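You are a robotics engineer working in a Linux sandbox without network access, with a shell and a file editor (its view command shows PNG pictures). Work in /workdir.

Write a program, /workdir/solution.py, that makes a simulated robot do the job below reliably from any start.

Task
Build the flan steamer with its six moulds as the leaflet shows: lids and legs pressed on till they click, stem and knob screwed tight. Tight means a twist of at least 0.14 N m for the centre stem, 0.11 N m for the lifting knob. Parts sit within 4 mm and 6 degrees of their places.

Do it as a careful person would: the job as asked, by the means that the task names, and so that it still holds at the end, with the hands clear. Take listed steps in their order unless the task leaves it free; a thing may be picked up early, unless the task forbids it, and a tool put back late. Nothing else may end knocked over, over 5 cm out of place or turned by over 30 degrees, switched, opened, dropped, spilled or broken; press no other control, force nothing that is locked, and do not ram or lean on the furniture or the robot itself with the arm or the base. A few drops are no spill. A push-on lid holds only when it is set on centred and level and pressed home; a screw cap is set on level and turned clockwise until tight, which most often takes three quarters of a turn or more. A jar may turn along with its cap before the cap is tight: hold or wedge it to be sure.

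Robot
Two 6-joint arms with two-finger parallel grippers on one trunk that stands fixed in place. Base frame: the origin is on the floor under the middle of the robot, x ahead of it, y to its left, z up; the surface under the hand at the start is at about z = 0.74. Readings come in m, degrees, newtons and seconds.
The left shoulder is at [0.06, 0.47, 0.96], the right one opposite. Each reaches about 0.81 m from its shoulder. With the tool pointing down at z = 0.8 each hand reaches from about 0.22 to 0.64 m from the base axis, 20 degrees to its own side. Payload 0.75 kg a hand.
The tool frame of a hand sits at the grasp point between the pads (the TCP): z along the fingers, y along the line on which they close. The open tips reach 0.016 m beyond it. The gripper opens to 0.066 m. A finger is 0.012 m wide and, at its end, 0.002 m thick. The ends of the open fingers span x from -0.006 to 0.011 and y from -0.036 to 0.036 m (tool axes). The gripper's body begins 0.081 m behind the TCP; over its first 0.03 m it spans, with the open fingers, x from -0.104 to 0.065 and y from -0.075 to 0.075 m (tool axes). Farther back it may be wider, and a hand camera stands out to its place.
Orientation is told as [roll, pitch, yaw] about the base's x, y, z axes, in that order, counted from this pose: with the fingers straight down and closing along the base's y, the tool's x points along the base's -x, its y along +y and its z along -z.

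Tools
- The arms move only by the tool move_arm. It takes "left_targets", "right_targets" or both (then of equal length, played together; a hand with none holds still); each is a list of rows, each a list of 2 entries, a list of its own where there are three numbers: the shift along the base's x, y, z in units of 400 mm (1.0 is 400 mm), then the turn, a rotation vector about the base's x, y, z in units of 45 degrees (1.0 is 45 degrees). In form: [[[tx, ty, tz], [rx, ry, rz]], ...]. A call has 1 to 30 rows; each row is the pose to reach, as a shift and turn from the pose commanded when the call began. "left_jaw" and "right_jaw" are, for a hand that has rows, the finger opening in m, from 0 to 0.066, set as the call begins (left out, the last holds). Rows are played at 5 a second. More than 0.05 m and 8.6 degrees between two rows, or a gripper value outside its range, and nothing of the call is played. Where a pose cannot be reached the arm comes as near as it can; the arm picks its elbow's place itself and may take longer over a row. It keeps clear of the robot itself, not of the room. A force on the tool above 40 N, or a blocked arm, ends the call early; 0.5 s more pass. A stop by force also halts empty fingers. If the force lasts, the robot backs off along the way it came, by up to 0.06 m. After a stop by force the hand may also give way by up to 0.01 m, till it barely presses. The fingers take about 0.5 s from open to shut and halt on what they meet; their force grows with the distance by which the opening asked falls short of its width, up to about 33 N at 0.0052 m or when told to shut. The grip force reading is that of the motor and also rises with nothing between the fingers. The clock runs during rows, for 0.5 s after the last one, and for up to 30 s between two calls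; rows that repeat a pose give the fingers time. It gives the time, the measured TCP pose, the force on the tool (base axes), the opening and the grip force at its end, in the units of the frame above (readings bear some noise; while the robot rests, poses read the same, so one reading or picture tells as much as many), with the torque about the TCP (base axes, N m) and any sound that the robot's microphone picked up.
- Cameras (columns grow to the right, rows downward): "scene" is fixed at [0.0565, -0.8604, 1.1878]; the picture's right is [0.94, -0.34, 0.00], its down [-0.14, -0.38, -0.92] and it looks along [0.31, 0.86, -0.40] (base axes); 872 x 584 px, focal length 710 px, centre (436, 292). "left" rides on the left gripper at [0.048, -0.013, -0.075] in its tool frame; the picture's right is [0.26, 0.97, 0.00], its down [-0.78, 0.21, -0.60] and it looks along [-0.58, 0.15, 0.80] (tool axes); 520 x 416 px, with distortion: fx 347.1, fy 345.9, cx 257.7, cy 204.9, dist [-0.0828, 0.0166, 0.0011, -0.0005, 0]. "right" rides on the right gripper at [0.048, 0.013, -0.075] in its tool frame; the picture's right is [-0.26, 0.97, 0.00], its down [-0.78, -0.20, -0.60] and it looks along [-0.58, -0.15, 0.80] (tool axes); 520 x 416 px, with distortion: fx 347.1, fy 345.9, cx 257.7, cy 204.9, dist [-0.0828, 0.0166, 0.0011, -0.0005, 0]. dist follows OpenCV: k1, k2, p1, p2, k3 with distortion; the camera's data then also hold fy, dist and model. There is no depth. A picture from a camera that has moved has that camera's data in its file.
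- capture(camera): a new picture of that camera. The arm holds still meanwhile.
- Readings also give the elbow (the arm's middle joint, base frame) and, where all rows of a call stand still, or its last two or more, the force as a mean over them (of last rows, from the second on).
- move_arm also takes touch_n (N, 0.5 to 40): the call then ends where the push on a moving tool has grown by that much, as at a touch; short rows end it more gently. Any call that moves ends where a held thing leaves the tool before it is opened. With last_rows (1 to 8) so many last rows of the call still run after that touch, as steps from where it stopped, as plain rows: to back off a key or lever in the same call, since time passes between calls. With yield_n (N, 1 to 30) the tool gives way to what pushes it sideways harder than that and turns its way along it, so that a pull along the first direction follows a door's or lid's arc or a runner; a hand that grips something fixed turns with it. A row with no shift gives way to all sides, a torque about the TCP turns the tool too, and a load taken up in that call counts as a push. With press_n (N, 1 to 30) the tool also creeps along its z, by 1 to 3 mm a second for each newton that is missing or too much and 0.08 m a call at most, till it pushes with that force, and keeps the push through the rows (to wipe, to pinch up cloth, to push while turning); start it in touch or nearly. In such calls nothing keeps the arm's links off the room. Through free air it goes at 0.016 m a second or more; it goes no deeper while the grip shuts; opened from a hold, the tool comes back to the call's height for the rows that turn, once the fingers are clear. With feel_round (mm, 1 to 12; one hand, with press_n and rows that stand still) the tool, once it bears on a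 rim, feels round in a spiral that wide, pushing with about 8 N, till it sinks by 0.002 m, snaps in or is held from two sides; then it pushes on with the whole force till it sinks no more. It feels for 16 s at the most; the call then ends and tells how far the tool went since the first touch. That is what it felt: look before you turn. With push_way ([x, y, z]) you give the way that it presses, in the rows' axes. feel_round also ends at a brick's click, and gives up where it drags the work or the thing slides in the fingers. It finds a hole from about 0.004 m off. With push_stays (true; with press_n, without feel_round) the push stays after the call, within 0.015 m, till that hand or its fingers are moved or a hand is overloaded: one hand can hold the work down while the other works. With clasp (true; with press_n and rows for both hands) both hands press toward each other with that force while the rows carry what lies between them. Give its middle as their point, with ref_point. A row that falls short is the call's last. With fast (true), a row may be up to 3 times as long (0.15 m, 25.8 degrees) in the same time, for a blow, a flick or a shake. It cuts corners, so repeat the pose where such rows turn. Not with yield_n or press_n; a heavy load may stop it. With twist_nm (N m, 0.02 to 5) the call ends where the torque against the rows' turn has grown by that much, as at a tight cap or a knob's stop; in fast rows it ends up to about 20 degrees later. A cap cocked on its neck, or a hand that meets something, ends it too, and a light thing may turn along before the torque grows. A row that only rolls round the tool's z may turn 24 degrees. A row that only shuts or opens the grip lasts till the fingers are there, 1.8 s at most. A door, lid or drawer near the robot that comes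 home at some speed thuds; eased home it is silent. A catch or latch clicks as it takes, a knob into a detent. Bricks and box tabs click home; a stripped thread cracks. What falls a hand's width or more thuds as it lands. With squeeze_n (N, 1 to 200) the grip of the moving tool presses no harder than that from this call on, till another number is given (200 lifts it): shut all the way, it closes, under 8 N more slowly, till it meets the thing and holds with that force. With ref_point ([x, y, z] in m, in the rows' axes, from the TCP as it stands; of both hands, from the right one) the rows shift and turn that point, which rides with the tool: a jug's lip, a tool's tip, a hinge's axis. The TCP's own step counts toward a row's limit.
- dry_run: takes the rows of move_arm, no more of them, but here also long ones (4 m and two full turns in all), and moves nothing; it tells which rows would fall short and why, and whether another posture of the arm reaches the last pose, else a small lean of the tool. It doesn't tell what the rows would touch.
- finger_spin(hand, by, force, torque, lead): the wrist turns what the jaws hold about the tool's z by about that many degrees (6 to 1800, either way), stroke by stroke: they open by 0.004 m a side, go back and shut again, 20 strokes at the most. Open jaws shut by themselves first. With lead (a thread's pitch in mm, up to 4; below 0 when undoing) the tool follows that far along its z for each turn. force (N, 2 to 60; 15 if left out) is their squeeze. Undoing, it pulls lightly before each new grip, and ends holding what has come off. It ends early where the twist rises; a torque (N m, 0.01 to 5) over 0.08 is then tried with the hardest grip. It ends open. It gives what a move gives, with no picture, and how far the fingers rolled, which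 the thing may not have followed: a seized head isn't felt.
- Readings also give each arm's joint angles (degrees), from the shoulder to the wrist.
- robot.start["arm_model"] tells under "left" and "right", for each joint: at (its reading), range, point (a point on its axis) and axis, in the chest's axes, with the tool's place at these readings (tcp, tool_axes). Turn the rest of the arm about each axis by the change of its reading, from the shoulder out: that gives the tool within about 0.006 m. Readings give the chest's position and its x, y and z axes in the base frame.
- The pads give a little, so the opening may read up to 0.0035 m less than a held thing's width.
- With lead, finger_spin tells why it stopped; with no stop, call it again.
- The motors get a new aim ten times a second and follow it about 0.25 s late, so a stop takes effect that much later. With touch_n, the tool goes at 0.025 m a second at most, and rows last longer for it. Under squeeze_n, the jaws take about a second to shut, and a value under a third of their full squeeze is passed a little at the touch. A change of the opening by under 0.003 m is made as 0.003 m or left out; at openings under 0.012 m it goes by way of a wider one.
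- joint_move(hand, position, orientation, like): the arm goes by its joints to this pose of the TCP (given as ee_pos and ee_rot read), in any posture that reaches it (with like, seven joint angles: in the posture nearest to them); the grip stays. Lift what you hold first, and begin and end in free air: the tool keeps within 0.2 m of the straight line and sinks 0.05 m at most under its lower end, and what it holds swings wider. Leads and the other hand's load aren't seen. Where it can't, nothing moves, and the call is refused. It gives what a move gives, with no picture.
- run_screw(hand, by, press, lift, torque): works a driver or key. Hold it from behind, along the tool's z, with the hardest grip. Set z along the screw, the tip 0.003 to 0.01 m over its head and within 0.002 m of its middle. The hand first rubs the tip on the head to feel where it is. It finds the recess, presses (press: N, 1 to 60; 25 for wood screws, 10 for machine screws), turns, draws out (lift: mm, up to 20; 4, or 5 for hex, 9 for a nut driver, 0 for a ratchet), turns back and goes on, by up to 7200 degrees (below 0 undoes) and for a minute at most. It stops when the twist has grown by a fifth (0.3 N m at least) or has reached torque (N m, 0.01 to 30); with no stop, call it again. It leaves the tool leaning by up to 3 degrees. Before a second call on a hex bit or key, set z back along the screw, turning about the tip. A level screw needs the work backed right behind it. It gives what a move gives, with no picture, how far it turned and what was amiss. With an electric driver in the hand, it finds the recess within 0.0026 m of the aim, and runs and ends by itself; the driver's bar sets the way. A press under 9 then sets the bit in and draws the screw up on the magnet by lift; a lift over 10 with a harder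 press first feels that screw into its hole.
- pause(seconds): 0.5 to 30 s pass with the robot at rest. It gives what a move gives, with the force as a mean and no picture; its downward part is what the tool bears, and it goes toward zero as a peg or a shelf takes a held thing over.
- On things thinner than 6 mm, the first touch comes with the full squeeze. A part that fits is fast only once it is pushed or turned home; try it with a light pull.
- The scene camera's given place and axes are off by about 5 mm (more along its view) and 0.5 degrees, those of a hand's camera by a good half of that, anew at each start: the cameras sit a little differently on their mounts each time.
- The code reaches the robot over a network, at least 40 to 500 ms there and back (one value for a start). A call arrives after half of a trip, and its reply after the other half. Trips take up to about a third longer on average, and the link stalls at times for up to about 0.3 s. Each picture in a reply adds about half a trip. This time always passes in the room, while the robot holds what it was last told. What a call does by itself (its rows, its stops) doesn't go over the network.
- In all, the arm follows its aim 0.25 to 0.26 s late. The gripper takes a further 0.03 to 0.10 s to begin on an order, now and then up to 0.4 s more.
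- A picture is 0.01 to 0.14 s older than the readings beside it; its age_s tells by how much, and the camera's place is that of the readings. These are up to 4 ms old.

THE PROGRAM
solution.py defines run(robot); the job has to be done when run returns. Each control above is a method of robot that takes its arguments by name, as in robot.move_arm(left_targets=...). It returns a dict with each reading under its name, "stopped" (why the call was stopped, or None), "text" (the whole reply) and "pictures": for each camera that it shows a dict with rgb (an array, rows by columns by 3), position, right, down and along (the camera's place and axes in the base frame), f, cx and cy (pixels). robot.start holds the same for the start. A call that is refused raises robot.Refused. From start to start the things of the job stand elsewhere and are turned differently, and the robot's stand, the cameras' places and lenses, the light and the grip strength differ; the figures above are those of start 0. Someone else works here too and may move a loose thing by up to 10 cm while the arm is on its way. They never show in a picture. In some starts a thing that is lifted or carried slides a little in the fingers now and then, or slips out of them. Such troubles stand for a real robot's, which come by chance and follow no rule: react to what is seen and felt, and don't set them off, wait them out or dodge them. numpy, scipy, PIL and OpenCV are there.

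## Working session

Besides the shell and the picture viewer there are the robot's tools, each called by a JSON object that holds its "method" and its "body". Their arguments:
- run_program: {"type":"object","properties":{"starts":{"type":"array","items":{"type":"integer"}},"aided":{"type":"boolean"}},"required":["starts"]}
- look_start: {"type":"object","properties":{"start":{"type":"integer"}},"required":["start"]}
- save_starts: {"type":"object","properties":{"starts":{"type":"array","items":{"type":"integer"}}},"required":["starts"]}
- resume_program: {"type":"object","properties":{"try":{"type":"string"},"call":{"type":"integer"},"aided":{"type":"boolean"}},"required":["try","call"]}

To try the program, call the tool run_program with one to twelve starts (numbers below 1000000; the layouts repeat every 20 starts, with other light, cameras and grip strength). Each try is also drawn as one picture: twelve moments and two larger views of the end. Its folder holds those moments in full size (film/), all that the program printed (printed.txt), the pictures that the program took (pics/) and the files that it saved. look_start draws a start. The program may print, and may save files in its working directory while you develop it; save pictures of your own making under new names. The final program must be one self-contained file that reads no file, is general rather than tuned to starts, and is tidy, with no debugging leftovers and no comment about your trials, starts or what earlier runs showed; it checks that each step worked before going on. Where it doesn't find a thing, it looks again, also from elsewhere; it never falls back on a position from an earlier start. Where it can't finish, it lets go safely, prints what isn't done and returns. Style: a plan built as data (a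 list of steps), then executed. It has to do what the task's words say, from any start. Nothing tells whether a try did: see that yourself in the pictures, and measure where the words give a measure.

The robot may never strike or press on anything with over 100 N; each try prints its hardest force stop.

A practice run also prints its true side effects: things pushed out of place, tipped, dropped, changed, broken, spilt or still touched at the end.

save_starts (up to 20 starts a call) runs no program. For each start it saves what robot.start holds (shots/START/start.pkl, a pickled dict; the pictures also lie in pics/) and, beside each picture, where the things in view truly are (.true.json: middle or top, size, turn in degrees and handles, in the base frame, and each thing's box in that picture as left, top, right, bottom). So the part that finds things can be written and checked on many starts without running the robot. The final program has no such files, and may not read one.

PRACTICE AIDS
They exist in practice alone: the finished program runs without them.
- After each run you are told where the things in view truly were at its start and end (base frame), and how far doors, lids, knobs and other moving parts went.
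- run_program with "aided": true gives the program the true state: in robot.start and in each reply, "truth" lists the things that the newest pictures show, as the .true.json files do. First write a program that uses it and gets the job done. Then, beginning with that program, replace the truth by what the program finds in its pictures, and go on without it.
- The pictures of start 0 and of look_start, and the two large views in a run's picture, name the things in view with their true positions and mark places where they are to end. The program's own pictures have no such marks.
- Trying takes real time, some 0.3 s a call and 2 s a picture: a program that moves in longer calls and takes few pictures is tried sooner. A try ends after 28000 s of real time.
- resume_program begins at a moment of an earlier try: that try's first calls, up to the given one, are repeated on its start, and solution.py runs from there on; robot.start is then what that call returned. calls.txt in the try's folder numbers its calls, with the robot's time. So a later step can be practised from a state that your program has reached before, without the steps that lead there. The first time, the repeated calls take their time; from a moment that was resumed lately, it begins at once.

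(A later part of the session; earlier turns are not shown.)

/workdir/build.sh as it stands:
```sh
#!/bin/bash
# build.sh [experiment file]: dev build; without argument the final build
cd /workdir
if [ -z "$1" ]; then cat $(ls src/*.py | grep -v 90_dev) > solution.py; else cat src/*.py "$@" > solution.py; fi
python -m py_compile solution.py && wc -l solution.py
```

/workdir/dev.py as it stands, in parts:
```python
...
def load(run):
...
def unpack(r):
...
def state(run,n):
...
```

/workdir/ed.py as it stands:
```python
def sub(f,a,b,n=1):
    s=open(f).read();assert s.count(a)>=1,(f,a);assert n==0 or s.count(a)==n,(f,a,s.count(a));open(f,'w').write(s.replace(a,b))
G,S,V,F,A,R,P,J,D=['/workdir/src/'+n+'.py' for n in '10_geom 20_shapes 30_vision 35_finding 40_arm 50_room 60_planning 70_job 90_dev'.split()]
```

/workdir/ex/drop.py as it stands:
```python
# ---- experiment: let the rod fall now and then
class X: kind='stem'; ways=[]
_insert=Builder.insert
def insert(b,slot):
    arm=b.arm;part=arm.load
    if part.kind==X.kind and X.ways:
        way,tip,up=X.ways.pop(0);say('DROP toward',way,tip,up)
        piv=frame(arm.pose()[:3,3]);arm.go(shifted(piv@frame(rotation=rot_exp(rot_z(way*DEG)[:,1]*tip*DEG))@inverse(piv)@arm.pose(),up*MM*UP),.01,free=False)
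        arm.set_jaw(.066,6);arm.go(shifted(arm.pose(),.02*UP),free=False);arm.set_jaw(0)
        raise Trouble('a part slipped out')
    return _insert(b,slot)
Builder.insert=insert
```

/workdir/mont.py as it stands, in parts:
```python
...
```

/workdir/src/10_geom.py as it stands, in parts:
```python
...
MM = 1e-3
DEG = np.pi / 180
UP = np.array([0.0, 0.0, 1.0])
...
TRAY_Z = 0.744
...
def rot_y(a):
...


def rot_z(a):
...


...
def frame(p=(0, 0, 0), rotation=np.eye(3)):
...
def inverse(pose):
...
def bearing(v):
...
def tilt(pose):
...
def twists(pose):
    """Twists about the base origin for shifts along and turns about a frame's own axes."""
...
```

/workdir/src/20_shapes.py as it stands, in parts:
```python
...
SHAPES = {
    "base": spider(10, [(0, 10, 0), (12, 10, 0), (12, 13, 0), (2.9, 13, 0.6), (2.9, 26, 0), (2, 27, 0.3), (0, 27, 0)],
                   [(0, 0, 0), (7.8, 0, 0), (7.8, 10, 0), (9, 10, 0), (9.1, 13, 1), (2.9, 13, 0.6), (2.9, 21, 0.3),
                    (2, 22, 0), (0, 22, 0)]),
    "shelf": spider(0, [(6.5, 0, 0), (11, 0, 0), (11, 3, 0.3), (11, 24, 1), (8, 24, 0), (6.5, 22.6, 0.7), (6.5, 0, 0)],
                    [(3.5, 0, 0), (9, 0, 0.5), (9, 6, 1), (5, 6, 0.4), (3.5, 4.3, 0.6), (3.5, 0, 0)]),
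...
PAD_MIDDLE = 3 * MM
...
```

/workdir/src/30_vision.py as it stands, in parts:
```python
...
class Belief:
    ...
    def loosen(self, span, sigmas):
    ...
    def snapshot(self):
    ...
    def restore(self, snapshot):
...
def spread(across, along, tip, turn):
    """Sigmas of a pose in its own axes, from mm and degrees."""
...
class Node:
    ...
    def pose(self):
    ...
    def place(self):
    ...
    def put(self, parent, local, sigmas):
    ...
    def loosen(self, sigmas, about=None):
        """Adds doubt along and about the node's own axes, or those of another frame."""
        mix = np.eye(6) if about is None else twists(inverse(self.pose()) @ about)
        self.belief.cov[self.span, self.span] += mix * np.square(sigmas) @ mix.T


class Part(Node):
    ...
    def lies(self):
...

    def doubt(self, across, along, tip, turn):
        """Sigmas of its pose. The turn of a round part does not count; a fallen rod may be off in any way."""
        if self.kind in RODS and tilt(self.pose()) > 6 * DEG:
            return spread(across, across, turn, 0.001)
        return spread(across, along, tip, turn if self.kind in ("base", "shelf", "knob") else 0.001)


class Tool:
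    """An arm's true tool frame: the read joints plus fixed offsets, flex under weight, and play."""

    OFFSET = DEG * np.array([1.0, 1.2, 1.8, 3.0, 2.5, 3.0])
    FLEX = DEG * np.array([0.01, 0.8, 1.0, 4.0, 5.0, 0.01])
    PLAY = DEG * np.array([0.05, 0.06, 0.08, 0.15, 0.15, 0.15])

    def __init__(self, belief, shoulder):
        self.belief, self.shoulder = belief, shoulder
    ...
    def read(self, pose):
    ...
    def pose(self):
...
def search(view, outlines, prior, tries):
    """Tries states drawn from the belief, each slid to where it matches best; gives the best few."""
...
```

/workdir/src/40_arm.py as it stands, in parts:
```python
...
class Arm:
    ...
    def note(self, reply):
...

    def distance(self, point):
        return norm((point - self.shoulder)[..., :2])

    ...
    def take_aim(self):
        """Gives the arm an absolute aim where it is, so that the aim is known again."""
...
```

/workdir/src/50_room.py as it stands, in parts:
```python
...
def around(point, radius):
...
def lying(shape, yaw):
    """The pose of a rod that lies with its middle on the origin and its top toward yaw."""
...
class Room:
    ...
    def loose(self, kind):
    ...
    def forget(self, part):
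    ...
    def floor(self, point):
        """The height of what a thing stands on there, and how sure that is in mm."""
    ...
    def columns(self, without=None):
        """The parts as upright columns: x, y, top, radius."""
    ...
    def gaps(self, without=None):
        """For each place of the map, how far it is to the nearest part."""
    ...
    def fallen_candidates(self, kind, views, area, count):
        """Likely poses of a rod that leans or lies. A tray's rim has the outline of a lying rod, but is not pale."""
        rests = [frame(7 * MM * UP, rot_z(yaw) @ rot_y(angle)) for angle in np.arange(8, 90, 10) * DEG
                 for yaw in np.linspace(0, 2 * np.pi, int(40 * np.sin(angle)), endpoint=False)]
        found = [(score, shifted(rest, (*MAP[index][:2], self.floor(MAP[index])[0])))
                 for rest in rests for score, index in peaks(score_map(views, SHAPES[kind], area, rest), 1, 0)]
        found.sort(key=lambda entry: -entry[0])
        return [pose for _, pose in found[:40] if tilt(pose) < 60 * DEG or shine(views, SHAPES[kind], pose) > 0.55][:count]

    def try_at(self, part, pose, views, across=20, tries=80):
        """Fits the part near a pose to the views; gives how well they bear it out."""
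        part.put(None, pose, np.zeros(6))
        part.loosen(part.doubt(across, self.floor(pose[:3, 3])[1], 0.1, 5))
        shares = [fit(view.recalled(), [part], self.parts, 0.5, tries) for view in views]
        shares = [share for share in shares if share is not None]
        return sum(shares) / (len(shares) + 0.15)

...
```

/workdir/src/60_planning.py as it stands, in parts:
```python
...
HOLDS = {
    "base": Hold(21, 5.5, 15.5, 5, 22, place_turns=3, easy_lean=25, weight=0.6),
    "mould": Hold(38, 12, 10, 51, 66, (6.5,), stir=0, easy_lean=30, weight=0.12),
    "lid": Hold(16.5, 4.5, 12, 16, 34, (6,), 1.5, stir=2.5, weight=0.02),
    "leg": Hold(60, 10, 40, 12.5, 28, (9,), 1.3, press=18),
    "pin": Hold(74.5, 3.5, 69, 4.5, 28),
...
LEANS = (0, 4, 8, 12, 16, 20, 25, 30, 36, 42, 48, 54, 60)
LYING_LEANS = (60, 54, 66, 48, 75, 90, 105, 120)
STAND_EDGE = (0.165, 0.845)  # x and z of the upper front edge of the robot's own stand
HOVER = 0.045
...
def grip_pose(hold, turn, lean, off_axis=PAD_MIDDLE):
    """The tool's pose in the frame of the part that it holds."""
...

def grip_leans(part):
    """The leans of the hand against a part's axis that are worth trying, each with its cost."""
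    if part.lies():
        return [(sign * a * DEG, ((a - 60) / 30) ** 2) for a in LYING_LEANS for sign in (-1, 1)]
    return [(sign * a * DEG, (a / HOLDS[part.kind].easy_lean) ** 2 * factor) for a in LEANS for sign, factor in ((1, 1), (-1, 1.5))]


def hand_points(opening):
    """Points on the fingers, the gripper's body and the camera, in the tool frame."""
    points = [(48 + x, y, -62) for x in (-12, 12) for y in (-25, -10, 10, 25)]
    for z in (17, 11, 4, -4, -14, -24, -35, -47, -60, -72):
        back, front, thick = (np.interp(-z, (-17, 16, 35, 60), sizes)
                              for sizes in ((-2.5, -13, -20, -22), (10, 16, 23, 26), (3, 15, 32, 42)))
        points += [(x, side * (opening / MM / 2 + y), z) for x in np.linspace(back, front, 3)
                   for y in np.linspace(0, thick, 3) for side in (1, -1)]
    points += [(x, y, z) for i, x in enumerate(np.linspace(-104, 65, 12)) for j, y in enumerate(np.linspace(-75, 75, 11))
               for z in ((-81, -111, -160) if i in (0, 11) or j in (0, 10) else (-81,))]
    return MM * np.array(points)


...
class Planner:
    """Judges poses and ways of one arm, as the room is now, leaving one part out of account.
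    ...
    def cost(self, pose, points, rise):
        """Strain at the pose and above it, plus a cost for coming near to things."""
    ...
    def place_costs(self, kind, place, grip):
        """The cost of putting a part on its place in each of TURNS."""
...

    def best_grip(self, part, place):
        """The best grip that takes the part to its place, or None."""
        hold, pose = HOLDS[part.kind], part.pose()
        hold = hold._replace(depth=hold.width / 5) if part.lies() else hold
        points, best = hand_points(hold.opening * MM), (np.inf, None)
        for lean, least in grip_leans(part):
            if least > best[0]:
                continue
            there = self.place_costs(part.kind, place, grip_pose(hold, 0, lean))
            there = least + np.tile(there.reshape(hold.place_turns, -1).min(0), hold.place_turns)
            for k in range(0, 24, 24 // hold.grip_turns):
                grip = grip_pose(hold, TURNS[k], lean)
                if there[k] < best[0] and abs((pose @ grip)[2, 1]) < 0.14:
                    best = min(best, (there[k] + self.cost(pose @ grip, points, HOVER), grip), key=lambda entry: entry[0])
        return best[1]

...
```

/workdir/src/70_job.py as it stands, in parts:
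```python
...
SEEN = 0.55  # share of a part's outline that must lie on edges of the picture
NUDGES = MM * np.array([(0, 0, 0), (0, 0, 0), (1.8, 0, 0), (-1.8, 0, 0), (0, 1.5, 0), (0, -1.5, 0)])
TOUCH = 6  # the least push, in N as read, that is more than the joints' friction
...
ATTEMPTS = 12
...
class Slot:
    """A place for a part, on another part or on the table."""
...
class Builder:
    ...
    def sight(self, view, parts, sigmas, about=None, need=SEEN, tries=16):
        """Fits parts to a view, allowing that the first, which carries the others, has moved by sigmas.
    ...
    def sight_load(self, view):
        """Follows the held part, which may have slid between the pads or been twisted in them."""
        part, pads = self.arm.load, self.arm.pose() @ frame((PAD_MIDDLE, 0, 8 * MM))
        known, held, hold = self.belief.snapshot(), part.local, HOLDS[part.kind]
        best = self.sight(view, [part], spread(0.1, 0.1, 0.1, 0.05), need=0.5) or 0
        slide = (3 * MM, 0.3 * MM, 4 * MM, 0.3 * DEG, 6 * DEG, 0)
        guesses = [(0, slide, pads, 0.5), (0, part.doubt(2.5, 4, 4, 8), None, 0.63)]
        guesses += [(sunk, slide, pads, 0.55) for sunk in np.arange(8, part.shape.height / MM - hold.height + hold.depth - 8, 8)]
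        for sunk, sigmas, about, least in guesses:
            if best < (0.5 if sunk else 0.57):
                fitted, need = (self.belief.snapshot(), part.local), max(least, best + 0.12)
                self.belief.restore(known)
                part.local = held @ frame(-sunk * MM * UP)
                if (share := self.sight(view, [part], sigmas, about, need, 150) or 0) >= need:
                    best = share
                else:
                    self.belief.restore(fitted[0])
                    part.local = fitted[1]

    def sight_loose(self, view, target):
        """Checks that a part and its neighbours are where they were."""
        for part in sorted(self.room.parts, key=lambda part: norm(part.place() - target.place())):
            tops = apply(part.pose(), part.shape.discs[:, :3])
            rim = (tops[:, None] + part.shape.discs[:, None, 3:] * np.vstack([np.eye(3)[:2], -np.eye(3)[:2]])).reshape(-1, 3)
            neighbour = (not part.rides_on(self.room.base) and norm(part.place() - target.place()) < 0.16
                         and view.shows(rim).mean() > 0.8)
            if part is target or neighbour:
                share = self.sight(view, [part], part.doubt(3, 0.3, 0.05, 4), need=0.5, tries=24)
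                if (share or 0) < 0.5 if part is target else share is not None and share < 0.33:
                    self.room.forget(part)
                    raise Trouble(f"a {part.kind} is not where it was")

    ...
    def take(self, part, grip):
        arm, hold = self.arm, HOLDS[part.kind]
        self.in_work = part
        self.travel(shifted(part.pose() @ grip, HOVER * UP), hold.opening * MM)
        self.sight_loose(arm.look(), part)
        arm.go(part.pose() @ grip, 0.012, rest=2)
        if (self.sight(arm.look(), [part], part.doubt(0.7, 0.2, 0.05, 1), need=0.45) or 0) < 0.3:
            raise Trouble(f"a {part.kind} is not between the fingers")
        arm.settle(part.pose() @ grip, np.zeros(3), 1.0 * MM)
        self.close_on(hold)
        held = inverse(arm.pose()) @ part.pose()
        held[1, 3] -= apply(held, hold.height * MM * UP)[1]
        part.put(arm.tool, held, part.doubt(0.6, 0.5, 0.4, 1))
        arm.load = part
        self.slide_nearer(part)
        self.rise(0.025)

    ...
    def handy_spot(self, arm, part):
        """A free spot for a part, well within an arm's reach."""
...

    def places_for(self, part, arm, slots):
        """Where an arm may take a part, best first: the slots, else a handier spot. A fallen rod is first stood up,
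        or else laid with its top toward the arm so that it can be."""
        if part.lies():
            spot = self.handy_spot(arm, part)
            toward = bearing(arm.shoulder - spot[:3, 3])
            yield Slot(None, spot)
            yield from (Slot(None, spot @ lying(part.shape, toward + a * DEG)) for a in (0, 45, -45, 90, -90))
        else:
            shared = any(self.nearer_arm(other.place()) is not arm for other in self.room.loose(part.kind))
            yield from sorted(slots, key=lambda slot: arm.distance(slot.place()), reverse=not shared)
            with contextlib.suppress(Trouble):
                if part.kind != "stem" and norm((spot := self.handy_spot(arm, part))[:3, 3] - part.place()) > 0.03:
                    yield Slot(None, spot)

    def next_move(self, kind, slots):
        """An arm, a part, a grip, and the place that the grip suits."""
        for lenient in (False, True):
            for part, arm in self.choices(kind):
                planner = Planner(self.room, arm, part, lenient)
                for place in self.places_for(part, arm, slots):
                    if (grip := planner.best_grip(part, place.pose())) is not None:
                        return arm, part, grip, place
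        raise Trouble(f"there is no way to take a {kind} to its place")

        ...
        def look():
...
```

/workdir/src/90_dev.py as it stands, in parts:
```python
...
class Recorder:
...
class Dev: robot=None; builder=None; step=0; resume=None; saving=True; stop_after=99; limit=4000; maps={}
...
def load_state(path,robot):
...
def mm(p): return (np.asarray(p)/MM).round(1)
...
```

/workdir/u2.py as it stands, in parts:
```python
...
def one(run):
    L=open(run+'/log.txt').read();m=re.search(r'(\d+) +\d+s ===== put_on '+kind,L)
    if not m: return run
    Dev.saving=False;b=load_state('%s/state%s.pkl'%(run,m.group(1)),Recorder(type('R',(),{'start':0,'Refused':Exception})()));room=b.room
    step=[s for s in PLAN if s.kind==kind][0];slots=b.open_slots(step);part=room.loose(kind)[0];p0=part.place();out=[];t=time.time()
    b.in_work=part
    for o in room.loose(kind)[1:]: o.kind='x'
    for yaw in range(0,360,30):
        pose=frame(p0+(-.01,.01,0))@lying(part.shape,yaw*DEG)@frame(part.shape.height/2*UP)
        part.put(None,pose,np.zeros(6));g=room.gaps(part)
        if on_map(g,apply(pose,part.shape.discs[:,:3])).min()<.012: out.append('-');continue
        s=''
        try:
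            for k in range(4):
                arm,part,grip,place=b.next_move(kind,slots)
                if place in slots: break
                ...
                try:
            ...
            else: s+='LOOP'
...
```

View /workdir/tmp/m.png

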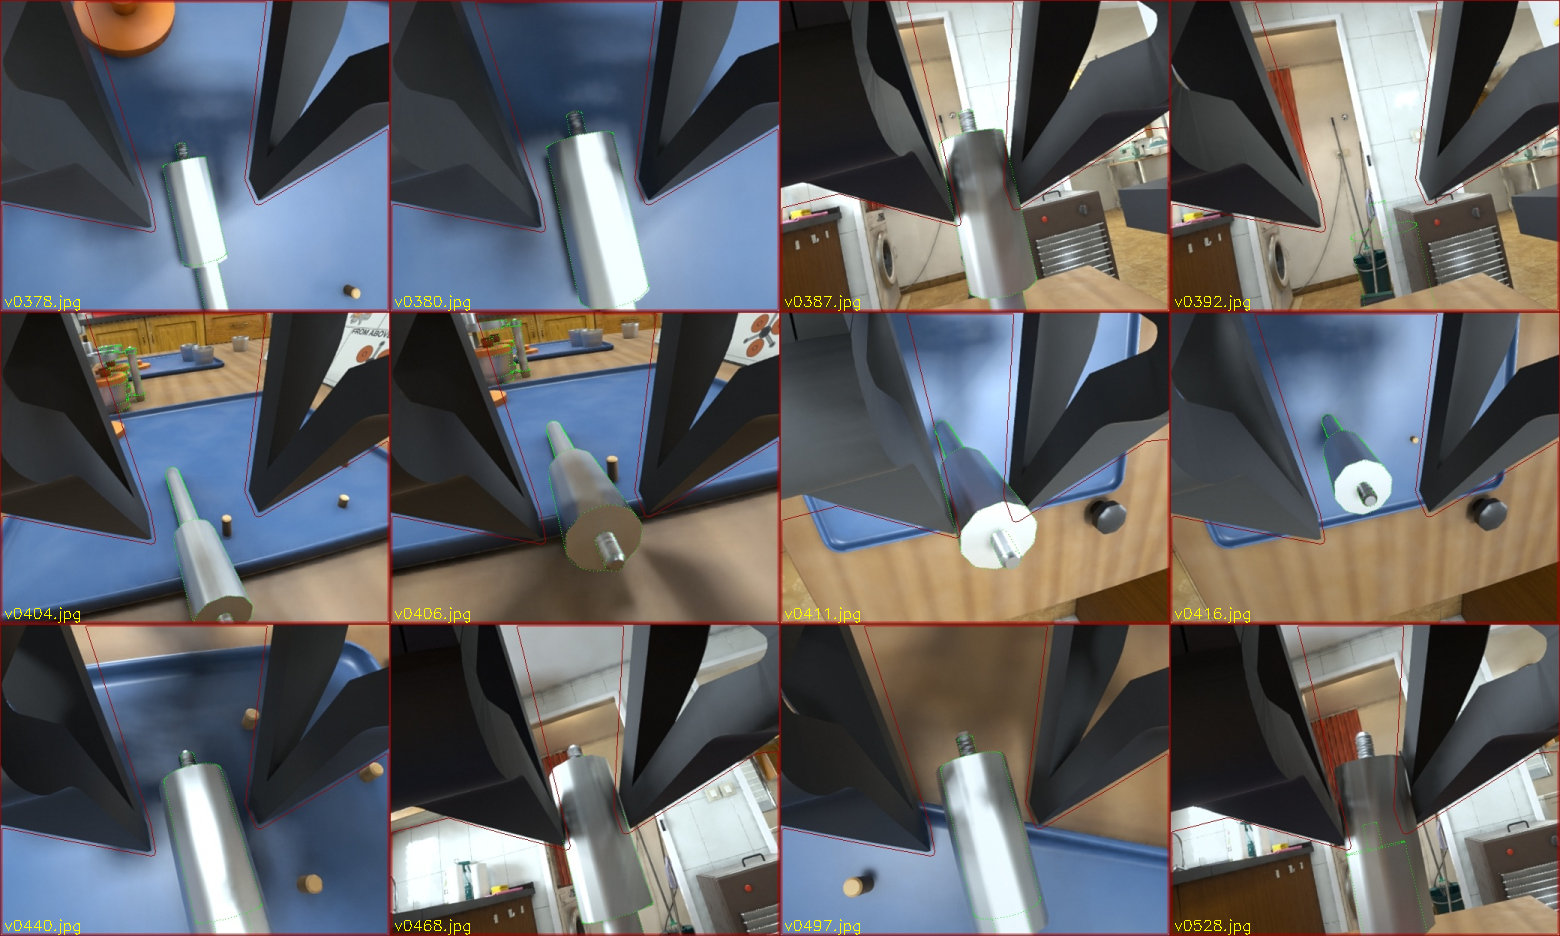

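```bash
cd /workdir
python - <<'E'
from ed import *
sub(V,'''        """Adds doubt along and about the node's own axes, or those of another frame."""
        mix = np.eye(6) if about is None else twists(inverse(self.pose()) @ about)
''','''        """Adds doubt along and about the axes of a frame; left out, those of the room at the node's place."""
        mix = twists(inverse(self.pose()) @ (frame(self.place()) if about is None else about))
''')
s=open(V).read();a=s.index('    def doubt(self');b=s.index('class Tool')
s=s[:a]+'''    def doubt(self, across, along, tip, turn):
        """Sigmas of its pose; the turn of a round part that stands does not count."""
        counts = self.kind in ("base", "shelf", "knob") or tilt(self.pose()) > 6 * DEG
        return spread(across, along, tip, turn if counts else 0.001)


'''+s[b:];open(V,'w').write(s)
sub(R,'''endpoint=False)]
''','''endpoint=False)]
        rests += [frame(SHAPES[kind].radius * UP, rot_z(yaw * DEG) @ rot_y(90 * DEG)) for yaw in range(0, 360, 6)]
''')
sub(R,"np.arange(8, 90, 10) * DEG","np.arange(9, 85, 9.3) * DEG")
sub(R,'''        part.loosen(part.doubt(across, self.floor(pose[:3, 3])[1], 0.1, 5))
''','''        along, tip = (self.floor(pose[:3, 3])[1], 0.1) if tilt(pose) < DEG else (1, 1) if part.lies() else (3, 4)
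        part.loosen(part.doubt(across, along, tip, 5))
''')
E
cat > u1.py <<'E'
from dev import *
def one(job):
    run,first=job
    b=state(run,333);start,log=load(run);room=b.room;arm=b.arms[0]
    stem=room.loose('stem')[0];room.forget(stem);V=[]
    import re
    spot=[float(x)*MM for x in re.search(r'%d +\d+s SEARCH stem \[(.*)\]'%first,open(run+'/log.txt').read()).group(1).split()]
    for i in range(first-1,first+8):
        n,kw,r=log[i]
        if n=='capture':
            arm.picture=lambda:unpack(r)['pictures']['right'];v=arm.look();v.n=i;V.append(v)
        else: arm.note(r)
    views=V[:3];f='tmp/cand_%s_%d.pkl'%(run[5:8],first)
    if not os.path.exists(f): pickle.dump(room.fallen_candidates('stem',views,around(np.array(spot),.12)&(room.gaps()>.007),6),open(f,'wb'))
    k=b.belief.snapshot();o=[]
    for c in pickle.load(open(f,'rb'))[:5]:
        s=room.try_at(stem,c,views,5,100);o.append('%.0f/%.0f>%.0f/%.0f z%.0f %.2f|'%(bearing(c[:,2])/DEG,tilt(c)/DEG,bearing(stem.pose()[:,2])/DEG,tilt(stem.pose())/DEG,stem.place()[2]/MM,s));b.belief.restore(k)
    print(run[5:8],first,*o,flush=True)
if __name__=='__main__':
    from multiprocessing import Pool
    Pool(2).map(one,[('runs/037_start64',n) for n in (367,394,428,451,485,535)]+[('runs/034_start64',344),('runs/035_start64',344)],1)
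E
timeout 570 python u1.py
```

```text
037 367 108/90>107/90 z756 0.45| 111/83>108/86 z750 0.51| 102/83>108/85 z750 0.49| 114/74>113/74 z751 0.34| 114/90>107/90 z756 0.47|
037 394 -92/83>-88/84 z751 0.48| -83/83>-88/83 z751 0.50| -84/90>-84/90 z756 0.43| -90/90>-90/90 z756 0.42| -150/18>-150/18 z751 0.25|
037 428 0/90>1/89 z755 0.51| 0/83>0/83 z751 0.42| 6/90>1/90 z756 0.48| -6/90>1/90 z755 0.49| 0/65>0/65 z751 0.37|
037 451 0/90>1/89 z755 0.54| 0/83>0/83 z751 0.41| 6/90>1/89 z755 0.55| -6/90>1/89 z755 0.54| 0/74>0/74 z751 0.36|
037 485 -65/83>-65/83 z750 0.53| -66/90>-63/90 z756 0.43| -66/74>-66/74 z751 0.35| -60/90>-63/90 z756 0.44| -80/28>-80/28 z751 0.29|
037 535 96/90>96/90 z756 0.51| 102/83>102/83 z751 0.41| 102/90>97/90 z756 0.50| 92/83>98/83 z751 0.49| 95/74>95/74 z751 0.39|
034 344 174/90>178/90 z755 0.61| 175/83>178/85 z751 0.47| 180/90>178/90 z755 0.61| 180/74>-177/74 z751 0.45| -175/83>178/85 z751 0.46|
035 344 180/18>175/20 z753 0.36| 180/46>180/46 z751 0.16| 180/56>180/56 z751 0.20| 180/37>-168/25 z754 0.32| -60/9>-60/9 z747 0.13|
```

```bash
cd /workdir; python - <<'E'
from ed import *
s=open(P).read();a=s.index('def grip_leans');b=s.index('def hand_points')
s=s[:a]+'''def grip_leans(part, place):
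    """The leans of the hand against a part's axis that are worth trying, each with its cost.
    A rod is stood up only with the camera toward its top, from where the whole of it can be seen."""
    if not part.lies():
        easy = HOLDS[part.kind].easy_lean
        return [(sign * a * DEG, factor * (a / easy) ** 2) for a in LEANS for sign, factor in ((1, 1), (-1, 1.5))]
    if tilt(place) < DEG:
        return [(-a * DEG, ((a - 60) / 30) ** 2) for a in (60, 54, 66, 48, 75)]
    return [(sign * a * DEG, ((a - 90) / 45) ** 2) for a in (90, 75, 105, 60, 120) for sign in (-1, 1)]


'''+s[b:];open(P,'w').write(s)
sub(P,"LYING_LEANS = (60, 54, 66, 48, 75, 90, 105, 120)\n","")
sub(P,"in grip_leans(part):","in grip_leans(part, place):")
sub(J,"for a in (0, 45, -45, 90, -90))","for a in (50, -50, 20, -20, 80, -80))")
sub(A,'''    def distance(self, point):''','''    def pads(self):
        return self.pose() @ frame((PAD_MIDDLE, 0, 8 * MM))

    def distance(self, point):''')
sub(J,'''self.arm.load, self.arm.pose() @ frame((PAD_MIDDLE, 0, 8 * MM))
''','''self.arm.load, self.arm.pads()
''')
sub(J,'''        slide = (3 * MM, 0.3 * MM, 4 * MM, 0.3 * DEG, 6 * DEG, 0)
''','')
sub(J,"[(0, slide, pads, 0.5)","[(0, SLIDE, pads, 0.5)")
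sub(J,"[(sunk, slide, pads, 0.55)","[(sunk, SLIDE, pads, 0.55)")
sub(J,'''NUDGES = ''','''SLIDE = (3 * MM, 0.3 * MM, 4 * MM, 0.3 * DEG, 6 * DEG, 0)  # how far a part may move between the pads
NUDGES = ''')
sub(J,'''        arm.load = part
        self.slide_nearer''','''        if part.lies():
            part.loosen(SLIDE, arm.pads())
        arm.load = part
        self.slide_nearer''')
sub(J,'''                share = self.sight(view, [part], part.doubt(3, 0.3, 0.05, 4), need=0.5, tries=24)
                if (share or 0) < 0.5 if part is target''','''                need = 0.4 if part.lies() else 0.5
                share = self.sight(view, [part], part.doubt(3, 0.3, 0.05, 4), need=need, tries=24)
                if (share or 0) < need if part is target''')
E
timeout 570 python u2.py stem 20
```

```text
034_start82 [ 469 -472] 7s L90S-75 L90S-75 S-54 S-66 S-66 S-75 L-90S-75 X(no way to t) S-75 S-66 S-60 -
034_start63 [ 473 -508] 7s L90S-75 S-75 S-60 - - S-75 L-90S-75 S-75 S-66 S-66 S-60 X(no way to t)
034_start64 [ 471 -372] 4s L90S-75 L90S-75 S-66 S-60 S-60 S-75 S-75 S-75 S-75 S-60 S-60 -
029_start25 [ 418 -417] 6s L90S-75 L90S-75 S-60 S-60 S-60 S-75 L-90S-75 L-90S-75 S-75 S-60 X(no way to t) -
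034_start66 [ 468 -368] 7s L90S-66 L90S-66 S-66 S-60 - X(no way to t) L-90S-66 L-90S-66 S-75 S-66 S-60 -
031_start47 [ 369 -419] 7s L90S-75 L90S-75 S-60 S-60 S-66 L-105S-75 L-105S-75 X(no way to t) - S-66 S-60 L90S-75
034_start88 [ 479 -313] 3s L105S-75 L105S-75 S-75 S-60 - - - S-75 S-75 S-66 S-60 S-75
034_start69 [ 421 -416] 7s L90S-75 L90S-75 S-60 S-66 S-66 S-75 L-90S-75 X(no way to t) S-75 S-66 S-60 -
029_start30 [ 372 -417] 3s L90S-75 L90S-75 S-60 - - L-105S-75 L-90S-75 L-105S-75 S-75 S-60 S-60 S-75
029_start31 [ 422 -415] 8s L90S-75 L90S-75 S-54 S-66 S-66 S-75 L-90S-75 X(no way to t) S-75 S-66 X(no way to t) -
031_start32 [ 371 -468] 10s L90S-75 L90S-75 S-60 S-66 S-66 L-105S-75 L-105S-75 X(no way to t) S-66 S-66 - X(no way to t)
029_start33 [ 428 -415] 2s L90S-75 L90S-75 S-60 S-60 S-60 S-75 L-90S-75 - - S-60 S-60 S-54
031_start34 [ 424 -417] 3s L90S-75 L90S-75 S-60 - - S-75 L-90S-75 S-75 S-75 S-66 S-60 L90S-75
029_start35 [ 426 -411] 2s L90S-75 L90S-75 S-60 S-66 S-66 S-75 - S-75 S-75 S-66 S-60 S-66
034_start76 [ 479 -465] 9s L90S-75 L90S-75 S-54 S-66 S-66 S-75 L-90S-75 - X(no way to t) S-66 S-54 X(no way to t)
031_start57 [ 476 -318] 7s L-105S-75 L90S-75 S-75 S-60 - X(no way to t) S-75 - - S-60 S-60 S-66
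034_start98 [ 530 -308] 22s L-105L105L-105L-105LOOP L105S-75 L-105L105L-105L-105LOOP S-75 - - S-75 X(no way to t) - S-66 S-66 L-90L105L-105L-105LOOP
029_start39 [ 424 -465] 5s L90S-75 L90S-75 S-60 S-60 S-66 S-75 - X(no way to t) S-75 S-60 - -
```

```bash
cd /workdir; cat > u3.py <<'E'
from dev import *
import re
run='runs/034_start98';kind='stem'
L=open(run+'/log.txt').read();m=re.search(r'(\d+) +\d+s ===== put_on '+kind,L)
Dev.saving=False;b=load_state('%s/state%s.pkl'%(run,m.group(1)),Recorder(type('R',(),{'start':0,'Refused':Exception})()));room=b.room
part=room.loose(kind)[0];p0=part.place();arm=b.arms[0];pl=Planner(room,arm,part)
part.put(None,frame(p0)@lying(part.shape,0)@frame(.077*UP),np.zeros(6))
spot=b.handy_spot(arm,part);print(mm(spot[:3,3]),arm.distance(spot[:3,3]))
hold=HOLDS[kind]._replace(depth=4.6)
for a in (48,54,60,66,75): print(a,pl.place_costs(kind,spot,grip_pose(hold,0,-a*DEG)))
for r in (.3,.35,.4,.45,.5,.55):
    sp=frame(arm.shoulder*(1,1,0)+(r,0,TRAY_Z));pl.columns=pl.columns[-1:]
    print(r,'place',[round(float(pl.place_costs(kind,sp,grip_pose(hold,0,-a*DEG)).min()),1) for a in (48,54,60,66,75)])
    for yaw in (180,160,130,100,80): print('    pick',yaw,[round(float(pl.cost(sp@lying(part.shape,yaw*DEG)@grip_pose(hold,0,-a*DEG),hand_points(.04),HOVER)),1) for a in (48,54,60,66,75)],end='')
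    print()
E
python u3.py
```

```text
[ 442. -292.  744.] 0.42116989446065595
48 [inf inf inf inf inf inf 0.2 0.3 0.4 0.5 0.7 inf inf inf inf inf inf 0.8 0.6 0.5 0.4 0.3 inf inf]
54 [inf inf inf inf inf inf 0.3 0.3 0.4 0.6 0.8 inf inf inf inf inf inf inf 0.7 0.5 0.4 0.3 inf inf]
60 [inf inf inf inf inf inf inf 0.4 0.5 0.6 inf inf inf inf inf inf inf inf 0.8 0.6 0.5 0.4 inf inf]
66 [inf inf inf inf inf inf inf 0.4 0.5 0.7 inf inf inf inf inf inf inf inf inf 0.7 0.5 inf inf inf]
75 [inf inf inf inf inf inf inf 0.5 0.6 0.8 inf inf inf inf inf inf inf inf inf 0.8 0.6 inf inf inf]
0.3 place [0.1, 0.1, 0.2, 0.2, 0.3]
    pick 180 [inf, inf, inf, inf, inf]    pick 160 [inf, inf, inf, inf, inf]    pick 130 [inf, inf, inf, inf, inf]    pick 100 [inf, inf, inf, inf, inf]    pick 80 [inf, inf, inf, inf, inf]
0.35 place [0.1, 0.2, 0.2, 0.3, 0.4]
    pick 180 [inf, inf, inf, inf, inf]    pick 160 [inf, inf, inf, inf, inf]    pick 130 [inf, inf, inf, inf, inf]    pick 100 [inf, inf, inf, inf, inf]    pick 80 [inf, inf, inf, inf, inf]
0.4 place [0.2, 0.3, 0.3, 0.4, 0.5]
    pick 180 [inf, inf, inf, inf, inf]    pick 160 [inf, inf, inf, inf, inf]    pick 130 [inf, inf, inf, inf, inf]    pick 100 [inf, inf, inf, inf, inf]    pick 80 [inf, inf, inf, inf, inf]
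0.45 place [0.3, 0.3, 0.4, 0.5, 0.6]
    pick 180 [inf, inf, inf, inf, inf]    pick 160 [inf, inf, inf, inf, inf]    pick 130 [inf, inf, inf, inf, inf]    pick 100 [inf, inf, inf, inf, inf]    pick 80 [inf, inf, inf, inf, inf]
0.5 place [0.4, 0.4, 0.5, 0.6, 0.7]
    pick 180 [inf, inf, inf, inf, inf]    pick 160 [inf, inf, inf, inf, inf]    pick 130 [inf, inf, inf, inf, inf]    pick 100 [inf, inf, inf, inf, inf]    pick 80 [inf, inf, inf, inf, inf]
0.55 place [0.4, 0.5, 0.6, 0.7, 0.9]
    pick 180 [inf, inf, inf, inf, inf]    pick 160 [inf, inf, inf, inf, inf]    pick 130 [inf, inf, inf, inf, inf]    pick 100 [inf, inf, inf, inf, inf]    pick 80 [inf, inf, inf, inf, inf]
```

```bash
cd /workdir; python - <<'E'
from ed import *
sub(P,'''    def best_grip(self, part, place):
        """The best grip that takes the part to its place, or None."""
        hold, pose = HOLDS[part.kind], part.pose()
''','''    def best_grip(self, part, pose, place):
        """The best grip that takes the part from a pose to a place, or None."""
        hold = HOLDS[part.kind]
''')
sub(J,"planner.best_grip(part, place.pose())","planner.best_grip(part, part.pose(), place.pose())")
sub(J,"self.places_for(part, arm, slots)","self.places_for(part, planner, slots)")
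s=open(J).read();a=s.index('    def places_for');b=s.index('        else:\n            shared')
s=s[:a]+'''    def places_for(self, part, planner, slots):
        """Where an arm may take a part, best first: the slots, else a handier spot.
        A lying rod is first stood up, or else laid down so that it can be."""
        arm = planner.arm
        if part.lies():
            spot = self.handy_spot(arm, part)
            yield Slot(None, spot)
            for turn in (50, -50, 20, -20, 80, -80, 110, -110, 0):
                laid = spot @ lying(part.shape, bearing(arm.shoulder - spot[:3, 3]) + turn * DEG)
                if planner.best_grip(part, laid, spot) is not None:
                    yield Slot(None, laid)
'''+s[b:];open(J,'w').write(s)
E
sed -i 's/best_grip(part, *place.pose())/best_grip(part,part.pose(),place.pose())/' p1.py; timeout 570 python u2.py stem 20 | grep -n "LOOP\|98"; timeout 300 python u2.py leg 8
```

```text
17:034_start98 [ 530 -308] 10s L105S-75 L105S-75 L105S-75 S-75 - - S-75 X(no way to t) - S-66 S-66 L90S-75
034_start82 [ 518 -429] 26s - - - - - L75S-54 X(no way to t) X(no way to t) - X(no way to t) - X(no way to t)
034_start63 [ 522 -464] 24s - L75S-60 - - S-54 - - X(no way to t) - X(no way to t) - X(no way to t)
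034_start64 [ 522 -328] 19s - - - - - S-54 X(no way to t) X(no way to t) - X(no way to t) - X(no way to t)
029_start25 [ 538 -372] 15s L90S-54 L90S-54 L90S-54 - - - - X(no way to t) - X(no way to t) S-54 L90S-54
034_start66 [ 519 -324] 24s - - - - - S-54 X(no way to t) X(no way to t) - X(no way to t) - X(no way to t)
031_start47 [ 420 -375] 22s - - - - - L75S-60 X(no way to t) X(no way to t) - X(no way to t) - X(no way to t)
034_start88 [ 529 -269] 16s - - - - - S-54 - X(no way to t) - X(no way to t) - X(no way to t)
034_start69 [ 470 -372] 26s - - - - - L75S-48 X(no way to t) X(no way to t) - X(no way to t) - X(no way to t)
```

```bash
cd /workdir; cat > ex/r.py <<'E'
Dev.resume='/workdir/runs/034_start64/state333.pkl'; Dev.stop_after=6; Dev.limit=3000; ATTEMPTS=18
X.ways=[(180,1.6,30),(0,9,20),(-100,9,20),(170,9,20),(50,9,20)]
E
./build.sh ex/drop.py ex/r.py
```

```text
2030 solution.py
```

{"method": "resume_program", "body": {"try": "034_start64", "call": 333}}

```text
start 64: the program ran to its end; ended at 1140 s after 233 calls; force stops 0; side effects: none; picture: runs/038_start64/film.png
truly, at the start (base frame, m): steamer base middle [0.492, 0.008, 0.753], turned -90.0 degrees; pudding mould middle [0.753, 0.375, 0.761], turned -146.0 degrees; pudding mould middle [0.575, 0.295, 0.765], turned -90.0 degrees; pudding mould middle [0.592, 0.198, 0.765], turned -180.0 degrees; pudding mould middle [0.499, 0.376, 0.765], turned 93.0 degrees; pudding mould middle [0.364, 0.377, 0.765], turned 178.0 degrees; pudding mould middle [0.472, 0.186, 0.765], turned 110.0 degrees; steamer shelf middle [0.539, -0.205, 0.756], turned -90.0 degrees; mould lid middle [0.342, 0.473, 0.751], turned -62.0 degrees; mould lid middle [0.429, 0.291, 0.755],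 turned 75.0 degrees; mould lid middle [0.373, 0.203, 0.755], turned -90.0 degrees; mould lid middle [0.373, -0.163, 0.755], turned -90.0 degrees; mould lid middle [0.373, -0.255, 0.755], turned -90.0 degrees; mould lid middle [0.405, -0.356, 0.755], turned -142.0 degrees; shelf leg middle [0.595, -0.323, 0.782], turned -90.0 degrees; shelf leg middle [0.56, -0.367, 0.782], turned -90.0 degrees
truly, at the end (base frame, m): steamer base middle [0.355, -0.019, 0.753], turned -90.0 degrees; pudding mould middle [0.753, 0.375, 0.761], turned -146.0 degrees; pudding mould middle [0.575, 0.295, 0.765], turned -90.0 degrees; pudding mould middle [0.592, 0.198, 0.765], turned -180.0 degrees; pudding mould middle [0.382, 0.025, 0.774], turned 41.0 degrees; pudding mould middle [0.381, -0.064, 0.774], turned 119.0 degrees; pudding mould middle [0.304, -0.019, 0.774], turned 41.0 degrees; steamer shelf middle [0.354, -0.02, 0.833], turned -90.0 degrees; mould lid middle [0.304, -0.019, 0.8], turned 163.0 degrees; mould lid middle [0.429, 0.291, 0.755], turned 75.0 degrees; mould lid middle [0.373, 0.203, 0.755], turned -90.0 degrees; mould lid middle [0.373, -0.163, 0.755], turned -90.0 degrees; mould lid middle [0.382, 0.025, 0.8], turned -61.0 degrees; mould lid middle [0.381, -0.064, 0.8], turned 112.0 degrees; shelf leg middle [0.321, 0.04, 0.792], turned -59.0 degrees; shelf leg middle [0.423, -0.019, 0.792], turned 30.0 degrees
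put_on stem: a part slipped out
put_on stem: a part slipped out
put_on stem: a part slipped out
put_on stem: a part slipped out
put_on stem: a part slipped out
Traceback (most recent call last):
<run_path>.Trouble: dev stop
```

```bash
cd /workdir; grep -v "  #\|settled\|closed" runs/038_start64/log.txt | cut -c1-110 | head -100
```

```text
 333    0s ===== put_on stem cpu 0
 333    0s take stem right [ 471.9 -372.   743.9] yaw 15 lean -0 
 336  566s    sight stem 1 s3.0 0.80 [ 472.6 -372.   743.7]
 338  568s    sight stem 1 s0.7 0.73 [ 472.5 -372.1  743.7]
 340  571s DROP toward 180 1.6 30
put_on stem: a part slipped out
 346  580s SEARCH stem [ 471.3 -372.3  816.3]
 353  595s take stem right [ 483.  -369.1  755.1] yaw -5 lean 0 LIES -5 tilt 90 grip 90
 356  630s    sight stem 1 s3.0 0.77 [ 483.8 -365.2  755.7]
 358  632s    sight stem 1 s0.7 0.75 [ 483.6 -365.4  756.9]
 361  637s  set_down [ 465.3 -226.   755.8] tilt 90
 363  642s    sight stem 1 s0.1 0.81 [126.6  -0.6  10.4]
 368  649s    sight stem 1 s3.0 0.84 [ 465.4 -225.4  755.6]
 368  649s take stem right [ 465.4 -225.4  755.6] yaw 74 lean 15 LIES -106 tilt 90 grip 75
 371  658s    sight stem 1 s3.0 0.83 [ 465.8 -226.4  755.6]
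 373  660s    sight stem 1 s0.7 0.77 [ 465.8 -226.3  755.5]
 376  664s  set_down [ 426. -264.  744.] tilt 0
 379  672s    sight stem 1 s0.1 0.82 [-117.1    1.    44.7]
 384  679s    sight stem 1 s3.0 0.84 [ 427.8 -265.6  744.3]
 384  679s take stem right [ 427.8 -265.6  744.3] yaw 30 lean -0 
 386  686s    sight stem 1 s3.0 0.86 [ 427.9 -266.4  744.2]
 388  688s    sight stem 1 s0.7 0.78 [ 428.1 -266.5  744.1]
 390  691s DROP toward 0 9 20
put_on stem: a part slipped out
 394  697s SEARCH stem [ 406.3 -266.   790.8]
 401  712s take stem right [ 415.3 -261.7  756.1] yaw 178 lean 15 LIES -2 tilt 90 grip 75
 404  747s    sight stem 1 s3.0 0.45 [ 417.1 -261.   756. ]
 406  749s    sight stem 1 s0.7 0.79 [ 417.2 -258.7  755.6]
 408  753s  set_down [ 424. -260.  744.] tilt 0
 411  762s    sight stem 1 s0.1 0.81 [-117.5   -1.2   46.1]
 416  769s    sight stem 1 s3.0 0.85 [ 424.9 -261.3  744.3]
 416  769s take stem right [ 424.9 -261.3  744.3] yaw 30 lean 0 
 418  775s    sight stem 1 s3.0 0.81 [ 424.6 -261.8  744.2]
 420  778s    sight stem 1 s0.7 0.77 [ 424.7 -261.7  744. ]
 425  784s DROP toward -100 9 20
put_on stem: a part slipped out
 431  793s SEARCH stem [ 427.6 -243.6  808.4]
 438  808s take stem right [ 431.5 -235.   755.5] yaw 81 lean 15 LIES -99 tilt 90 grip 75
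 441  842s    sight stem 1 s3.0 0.84 [ 432.2 -235.2  755.5]
 443  844s    sight stem 1 s0.7 0.78 [ 432.1 -235.2  755.6]
 445  848s  set_down [ 424. -260.  744.] tilt 0
 448  855s    sight stem 1 s0.1 0.83 [-117.6   -1.5   44.6]
 453  862s    sight stem 1 s3.0 0.84 [ 424.7 -260.5  744.2]
 453  862s take stem right [ 424.7 -260.5  744.2] yaw 30 lean 0 
 455  869s    sight stem 1 s3.0 0.86 [ 424.8 -261.8  744. ]
 457  871s    sight stem 1 s0.7 0.79 [ 424.6 -261.5  744. ]
 460  875s DROP toward 170 9 20
put_on stem: a part slipped out
 466  884s SEARCH stem [ 441.8 -264.3  809.1]
 473  898s take stem right [ 444.9 -258.1  750.9] yaw -19 lean 18 LIES 161 tilt 84 grip 66
 476  933s    sight stem 1 s3.0 0.72 [ 446.8 -255.9  750. ]
 476  933s    sight lid 1 s3.0 0.83 [ 372.5 -167.6  744. ]
 478  936s    sight stem 1 s0.7 0.65 [ 446.6 -256.1  749.7]
 483  942s  set_down [ 426. -264.  744.] tilt 0
 486  950s    sight stem 1 s0.1 0.77 [-113.3   -0.4   64.6]
 491  956s    sight stem 1 s3.0 0.84 [ 426.8 -265.7  744.3]
 491  956s take stem right [ 426.8 -265.7  744.3] yaw 30 lean 0 
 493  962s    sight stem 1 s3.0 0.84 [ 426.5 -266.1  744.3]
 495  965s    sight stem 1 s0.7 0.75 [ 426.5 -266.2  744.2]
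 497  968s DROP toward 50 9 20
put_on stem: a part slipped out
 503  977s SEARCH stem [ 409.8 -282.6  810. ]
 510  991s take stem right [ 410.1 -283.8  755.6] yaw 51 lean 0 LIES 51 tilt 90 grip 90
 513 1027s    sight stem 1 s3.0 0.81 [ 411.6 -284.9  755.2]
 515 1030s    sight stem 1 s0.7 0.77 [ 411.7 -285.   755.3]
 518 1034s  set_down [ 443.  -192.5  755.8] tilt 90
 520 1040s    sight stem 1 s0.1 0.82 [127.    0.1  13.6]
 525 1047s    sight stem 1 s3.0 0.57 [ 430.8 -188.6  756. ]
 525 1047s take stem right [ 430.8 -188.6  756. ] yaw 77 lean 15 LIES -103 tilt 90 grip 75
 528 1056s    sight stem 1 s3.0 0.88 [ 427.1 -188.6  755.7]
 530 1058s    sight stem 1 s0.7 0.82 [ 426.7 -188.7  755.9]
 534 1064s  set_down [ 422. -258.  744.] tilt 0
 537 1072s    sight stem 1 s0.1 0.80 [-117.7    0.7   44. ]
 542 1078s    sight stem 1 s3.0 0.85 [ 422.3 -259.3  744.2]
 542 1078s take stem right [ 422.3 -259.3  744.2] yaw 30 lean 0 
 544 1085s    sight stem 1 s3.0 0.86 [ 422.3 -259.2  744. ]
 546 1087s    sight stem 1 s0.7 0.78 [ 422.4 -259.1  744. ]
 548 1090s  insert [357.6 -22.1 753.6] yaw 30 lean -0
 551 1095s    sight stem 1 s0.1 0.67 [  2.6  -0.7 129.9]
 551 1095s    sight base 11 s2.0 0.72 [357.3 -21.7 739.3]
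 553 1097s    sight stem 1 s0.1 0.65 [  2.6  -0.7 129.9]
 553 1097s    sight base 11 s2.0 0.76 [357.4 -21.9 739.2]
 554 1104s   sunk [ 0.3 -0.5 -1. ] push -0.4
 555 1104s    sight stem 1 s0.1 0.56 [  2.6  -0.6 129.9]
 555 1104s    sight stem 1 s3.0 0.65 [  2.6  -0.7 129.9]
 555 1104s    sight stem 1 s2.5 0.63 [  2.6  -0.7 129.9]
 555 1104s    sight base 11 s2.0 0.72 [356.5 -23.5 739.2]
 557 1113s    sight stem 1 s0.1 0.63 [  2.6  -0.5 130. ]
 557 1113s    sight base 11 s2.0 0.69 [356.  -24.  738.8]
 559 1121s   sunk [-1.  -0.  -1.8] push 1.7
 560 1121s    sight stem 1 s0.1 0.56 [  2.5  -0.6 130. ]
 560 1121s    sight stem 1 s3.0 0.62 [  2.6  -0.6 130. ]
 560 1121s    sight stem 1 s2.5 0.06 [  2.6  -0.6 130. ]
 560 1121s    sight base 11 s2.0 0.68 [355.5 -24.3 738.3]
 561 1130s   in [-0.3  0.   3.4] tilt 0.1 push 7.0
 565 1134s    sight base 11 s2.0 0.77 [353.9 -25.5 738.4]
 565 1134s    sight stem 1 s0.0 0.66 [ 0.4  0.1 17.7]
 565 1134s   seated [-0.2 -0.4 -0.1]
 565 1134s ===== tighten stem cpu 418
Traceback (most recent call last):
```

```bash
cd /workdir
sed -n '/^34[0-6]/p' runs/035_start64/calls.txt | cut -c1-100; head -3 runs/035_start64/calls.txt | cut -c1-200
cat > ex/r.py <<'E'
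Dev.resume='/workdir/runs/034_start64/state333.pkl'; Dev.stop_after=6; Dev.limit=3000
_ls=load_state
def load_state(path,robot):
    b=_ls(path,robot);stem=b.room.loose('stem')[0];b.room.forget(stem);b.arm.note(robot.start);b.arm.take_aim();b.search('stem',[b.room.last_seen['stem']]);return b
E
./build.sh ex/r.py; grep -n -B28 -A6 "turned too far" runs/034_start76/log.txt | grep -v "  #" | cut -c1-120 | head -90
```

```text
340 571.0 s move_arm
341 573.2 s move_arm
342 574.0 s joint_move
343 575.0 s move_arm
344 576.9 s move_arm
345 579.4 s move_arm
346 580.6 s move_arm
1 0.8 s joint_move
2 3.9 s move_arm
3 4.0 s capture
2020 solution.py
419- 528 1034s    sight lid 1 s3.0 0.88 [374.1 106.1 743.9]
420- 530 1037s    sight lid 1 s0.7 0.86 [374.5 105.7 743.9]
421- 531 1039s   settled [-0.6 -0.6 -1.1] q [-46  32 106 -14  24  23]
422- 532 1040s   closed 16.3
423- 533 1042s  insert [382.9 -90.  860.4] yaw -60 lean 20
424- 536 1048s    sight lid 1 s0.1 0.82 [ 8.4 -0.  29.3]
425- 536 1048s    sight base 17 s2.0 0.92 [355.6 -44.6 739.9]
426- 538 1051s    sight lid 1 s0.1 0.75 [ 8.3 -0.  29.3]
427- 538 1051s    sight base 17 s2.0 0.76 [355.6 -44.3 739.7]
428- 540 1055s   settled [ 0.3  0.5 -1. ] q [-59  53  39  -3  69   0]
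429- 541 1062s   sunk [0.1 0.4 2. ] push 4.9
430- 542 1062s    sight lid 1 s0.1 0.39 [ 8.3 -0.  29.3]
431- 542 1062s    sight lid 1 s3.0 0.78 [ 7.3  0.1 29.6]
432- 542 1062s    sight base 17 s2.0 0.78 [355.7 -44.4 739.6]
433- 544 1065s    sight lid 1 s0.1 0.77 [ 7.3  0.1 29.7]
434- 544 1065s    sight base 17 s2.0 0.76 [355.4 -44.3 739.6]
435- 547 1070s   settled [ 0.5 -0.2  0.6] q [-59  58  27  -4  78   0]
436- 548 1076s   sunk [ 0.8 -0.2  5.4] push 1.6
437- 549 1083s   sunk [ 0.3 -1.1  9.1] push 4.7
438- 550 1083s    sight lid 1 s0.1 0.79 [ 7.2  0.1 29.7]
439- 550 1083s    sight base 17 s2.0 0.73 [355.3 -44.2 739.5]
440- 552 1085s    sight lid 1 s0.1 0.79 [ 7.1  0.1 29.7]
441- 552 1085s    sight base 17 s2.0 0.72 [355.5 -44.1 739.6]
442- 555 1090s   settled [-0.3  0.1 -1.5] q [-59  57  29  -4  77   0]
443- 556 1097s   sunk [ 0.6 -0.4  2. ] push 6.7
444- 557 1097s    sight lid 1 s0.1 0.31 [ 7.1  0.1 29.7]
445- 557 1097s    sight lid 1 s3.0 0.80 [ 5.1  0.1 30.1]
446- 557 1097s    sight base 17 s2.0 0.79 [355.5 -44.3 739.5]
447:put_on lid: the lid has turned too far in the fingers
448- 558 1101s  set_down [356. 172. 744.]
449- 560 1106s    sight lid 1 s0.1 0.86 [ 5.2  0.1 30.1]
450- 565 1114s    sight lid 1 s3.0 0.84 [352.9 174.1 744. ]
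451- 565 1114s take lid left [352.9 174.1 744. ] yaw -45 lean 20
452- 567 1117s    sight lid 1 s3.0 0.89 [352.7 174.6 743.9]
453- 569 1120s    sight lid 1 s0.7 0.75 [353.2 174.  743.7]
454- 571 1124s   settled [ 0.2 -0.4  0. ] q [-44  24 122  -3  14   1]
455- 572 1125s   closed 16.2
456- 573 1127s  insert [382.1 -88.2 860.1] yaw -45 lean 20
457- 576 1133s    sight lid 1 s0.1 0.74 [ 9.3 -0.  30.4]
458- 576 1133s    sight base 17 s2.0 0.76 [355.  -44.4 739.7]
459- 578 1136s    sight lid 1 s0.1 0.73 [ 9.2 -0.  30.5]
460- 578 1136s    sight base 17 s2.0 0.78 [355.3 -44.3 739.5]
461- 583 1144s   settled [ 0.2 -0.6  0.5] q [-59  52  40  -4  68   0]
462- 584 1151s   sunk [-0.5 -0.8  3.2] push 2.6
463- 585 1151s    sight lid 1 s0.1 0.26 [ 9.2 -0.  30.5]
464- 585 1151s    sight lid 1 s3.0 0.79 [ 7.1  0.  31.2]
465- 585 1151s    sight base 17 s2.0 0.78 [355.4 -44.5 739.5]
466:put_on lid: the lid has turned too far in the fingers
467- 586 1155s  set_down [356. 172. 744.]
468- 588 1160s    sight lid 1 s0.1 0.81 [ 7.2  0.  31.2]
469- 593 1168s    sight lid 1 s3.0 0.87 [355.3 171.8 743.9]
470- 593 1168s take lid left [355.3 171.8 743.9] yaw -45 lean 20
471- 595 1172s    sight lid 1 s3.0 0.90 [354.8 172.1 744. ]
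472- 597 1174s    sight lid 1 s0.7 0.79 [355.5 171.7 743.7]
```

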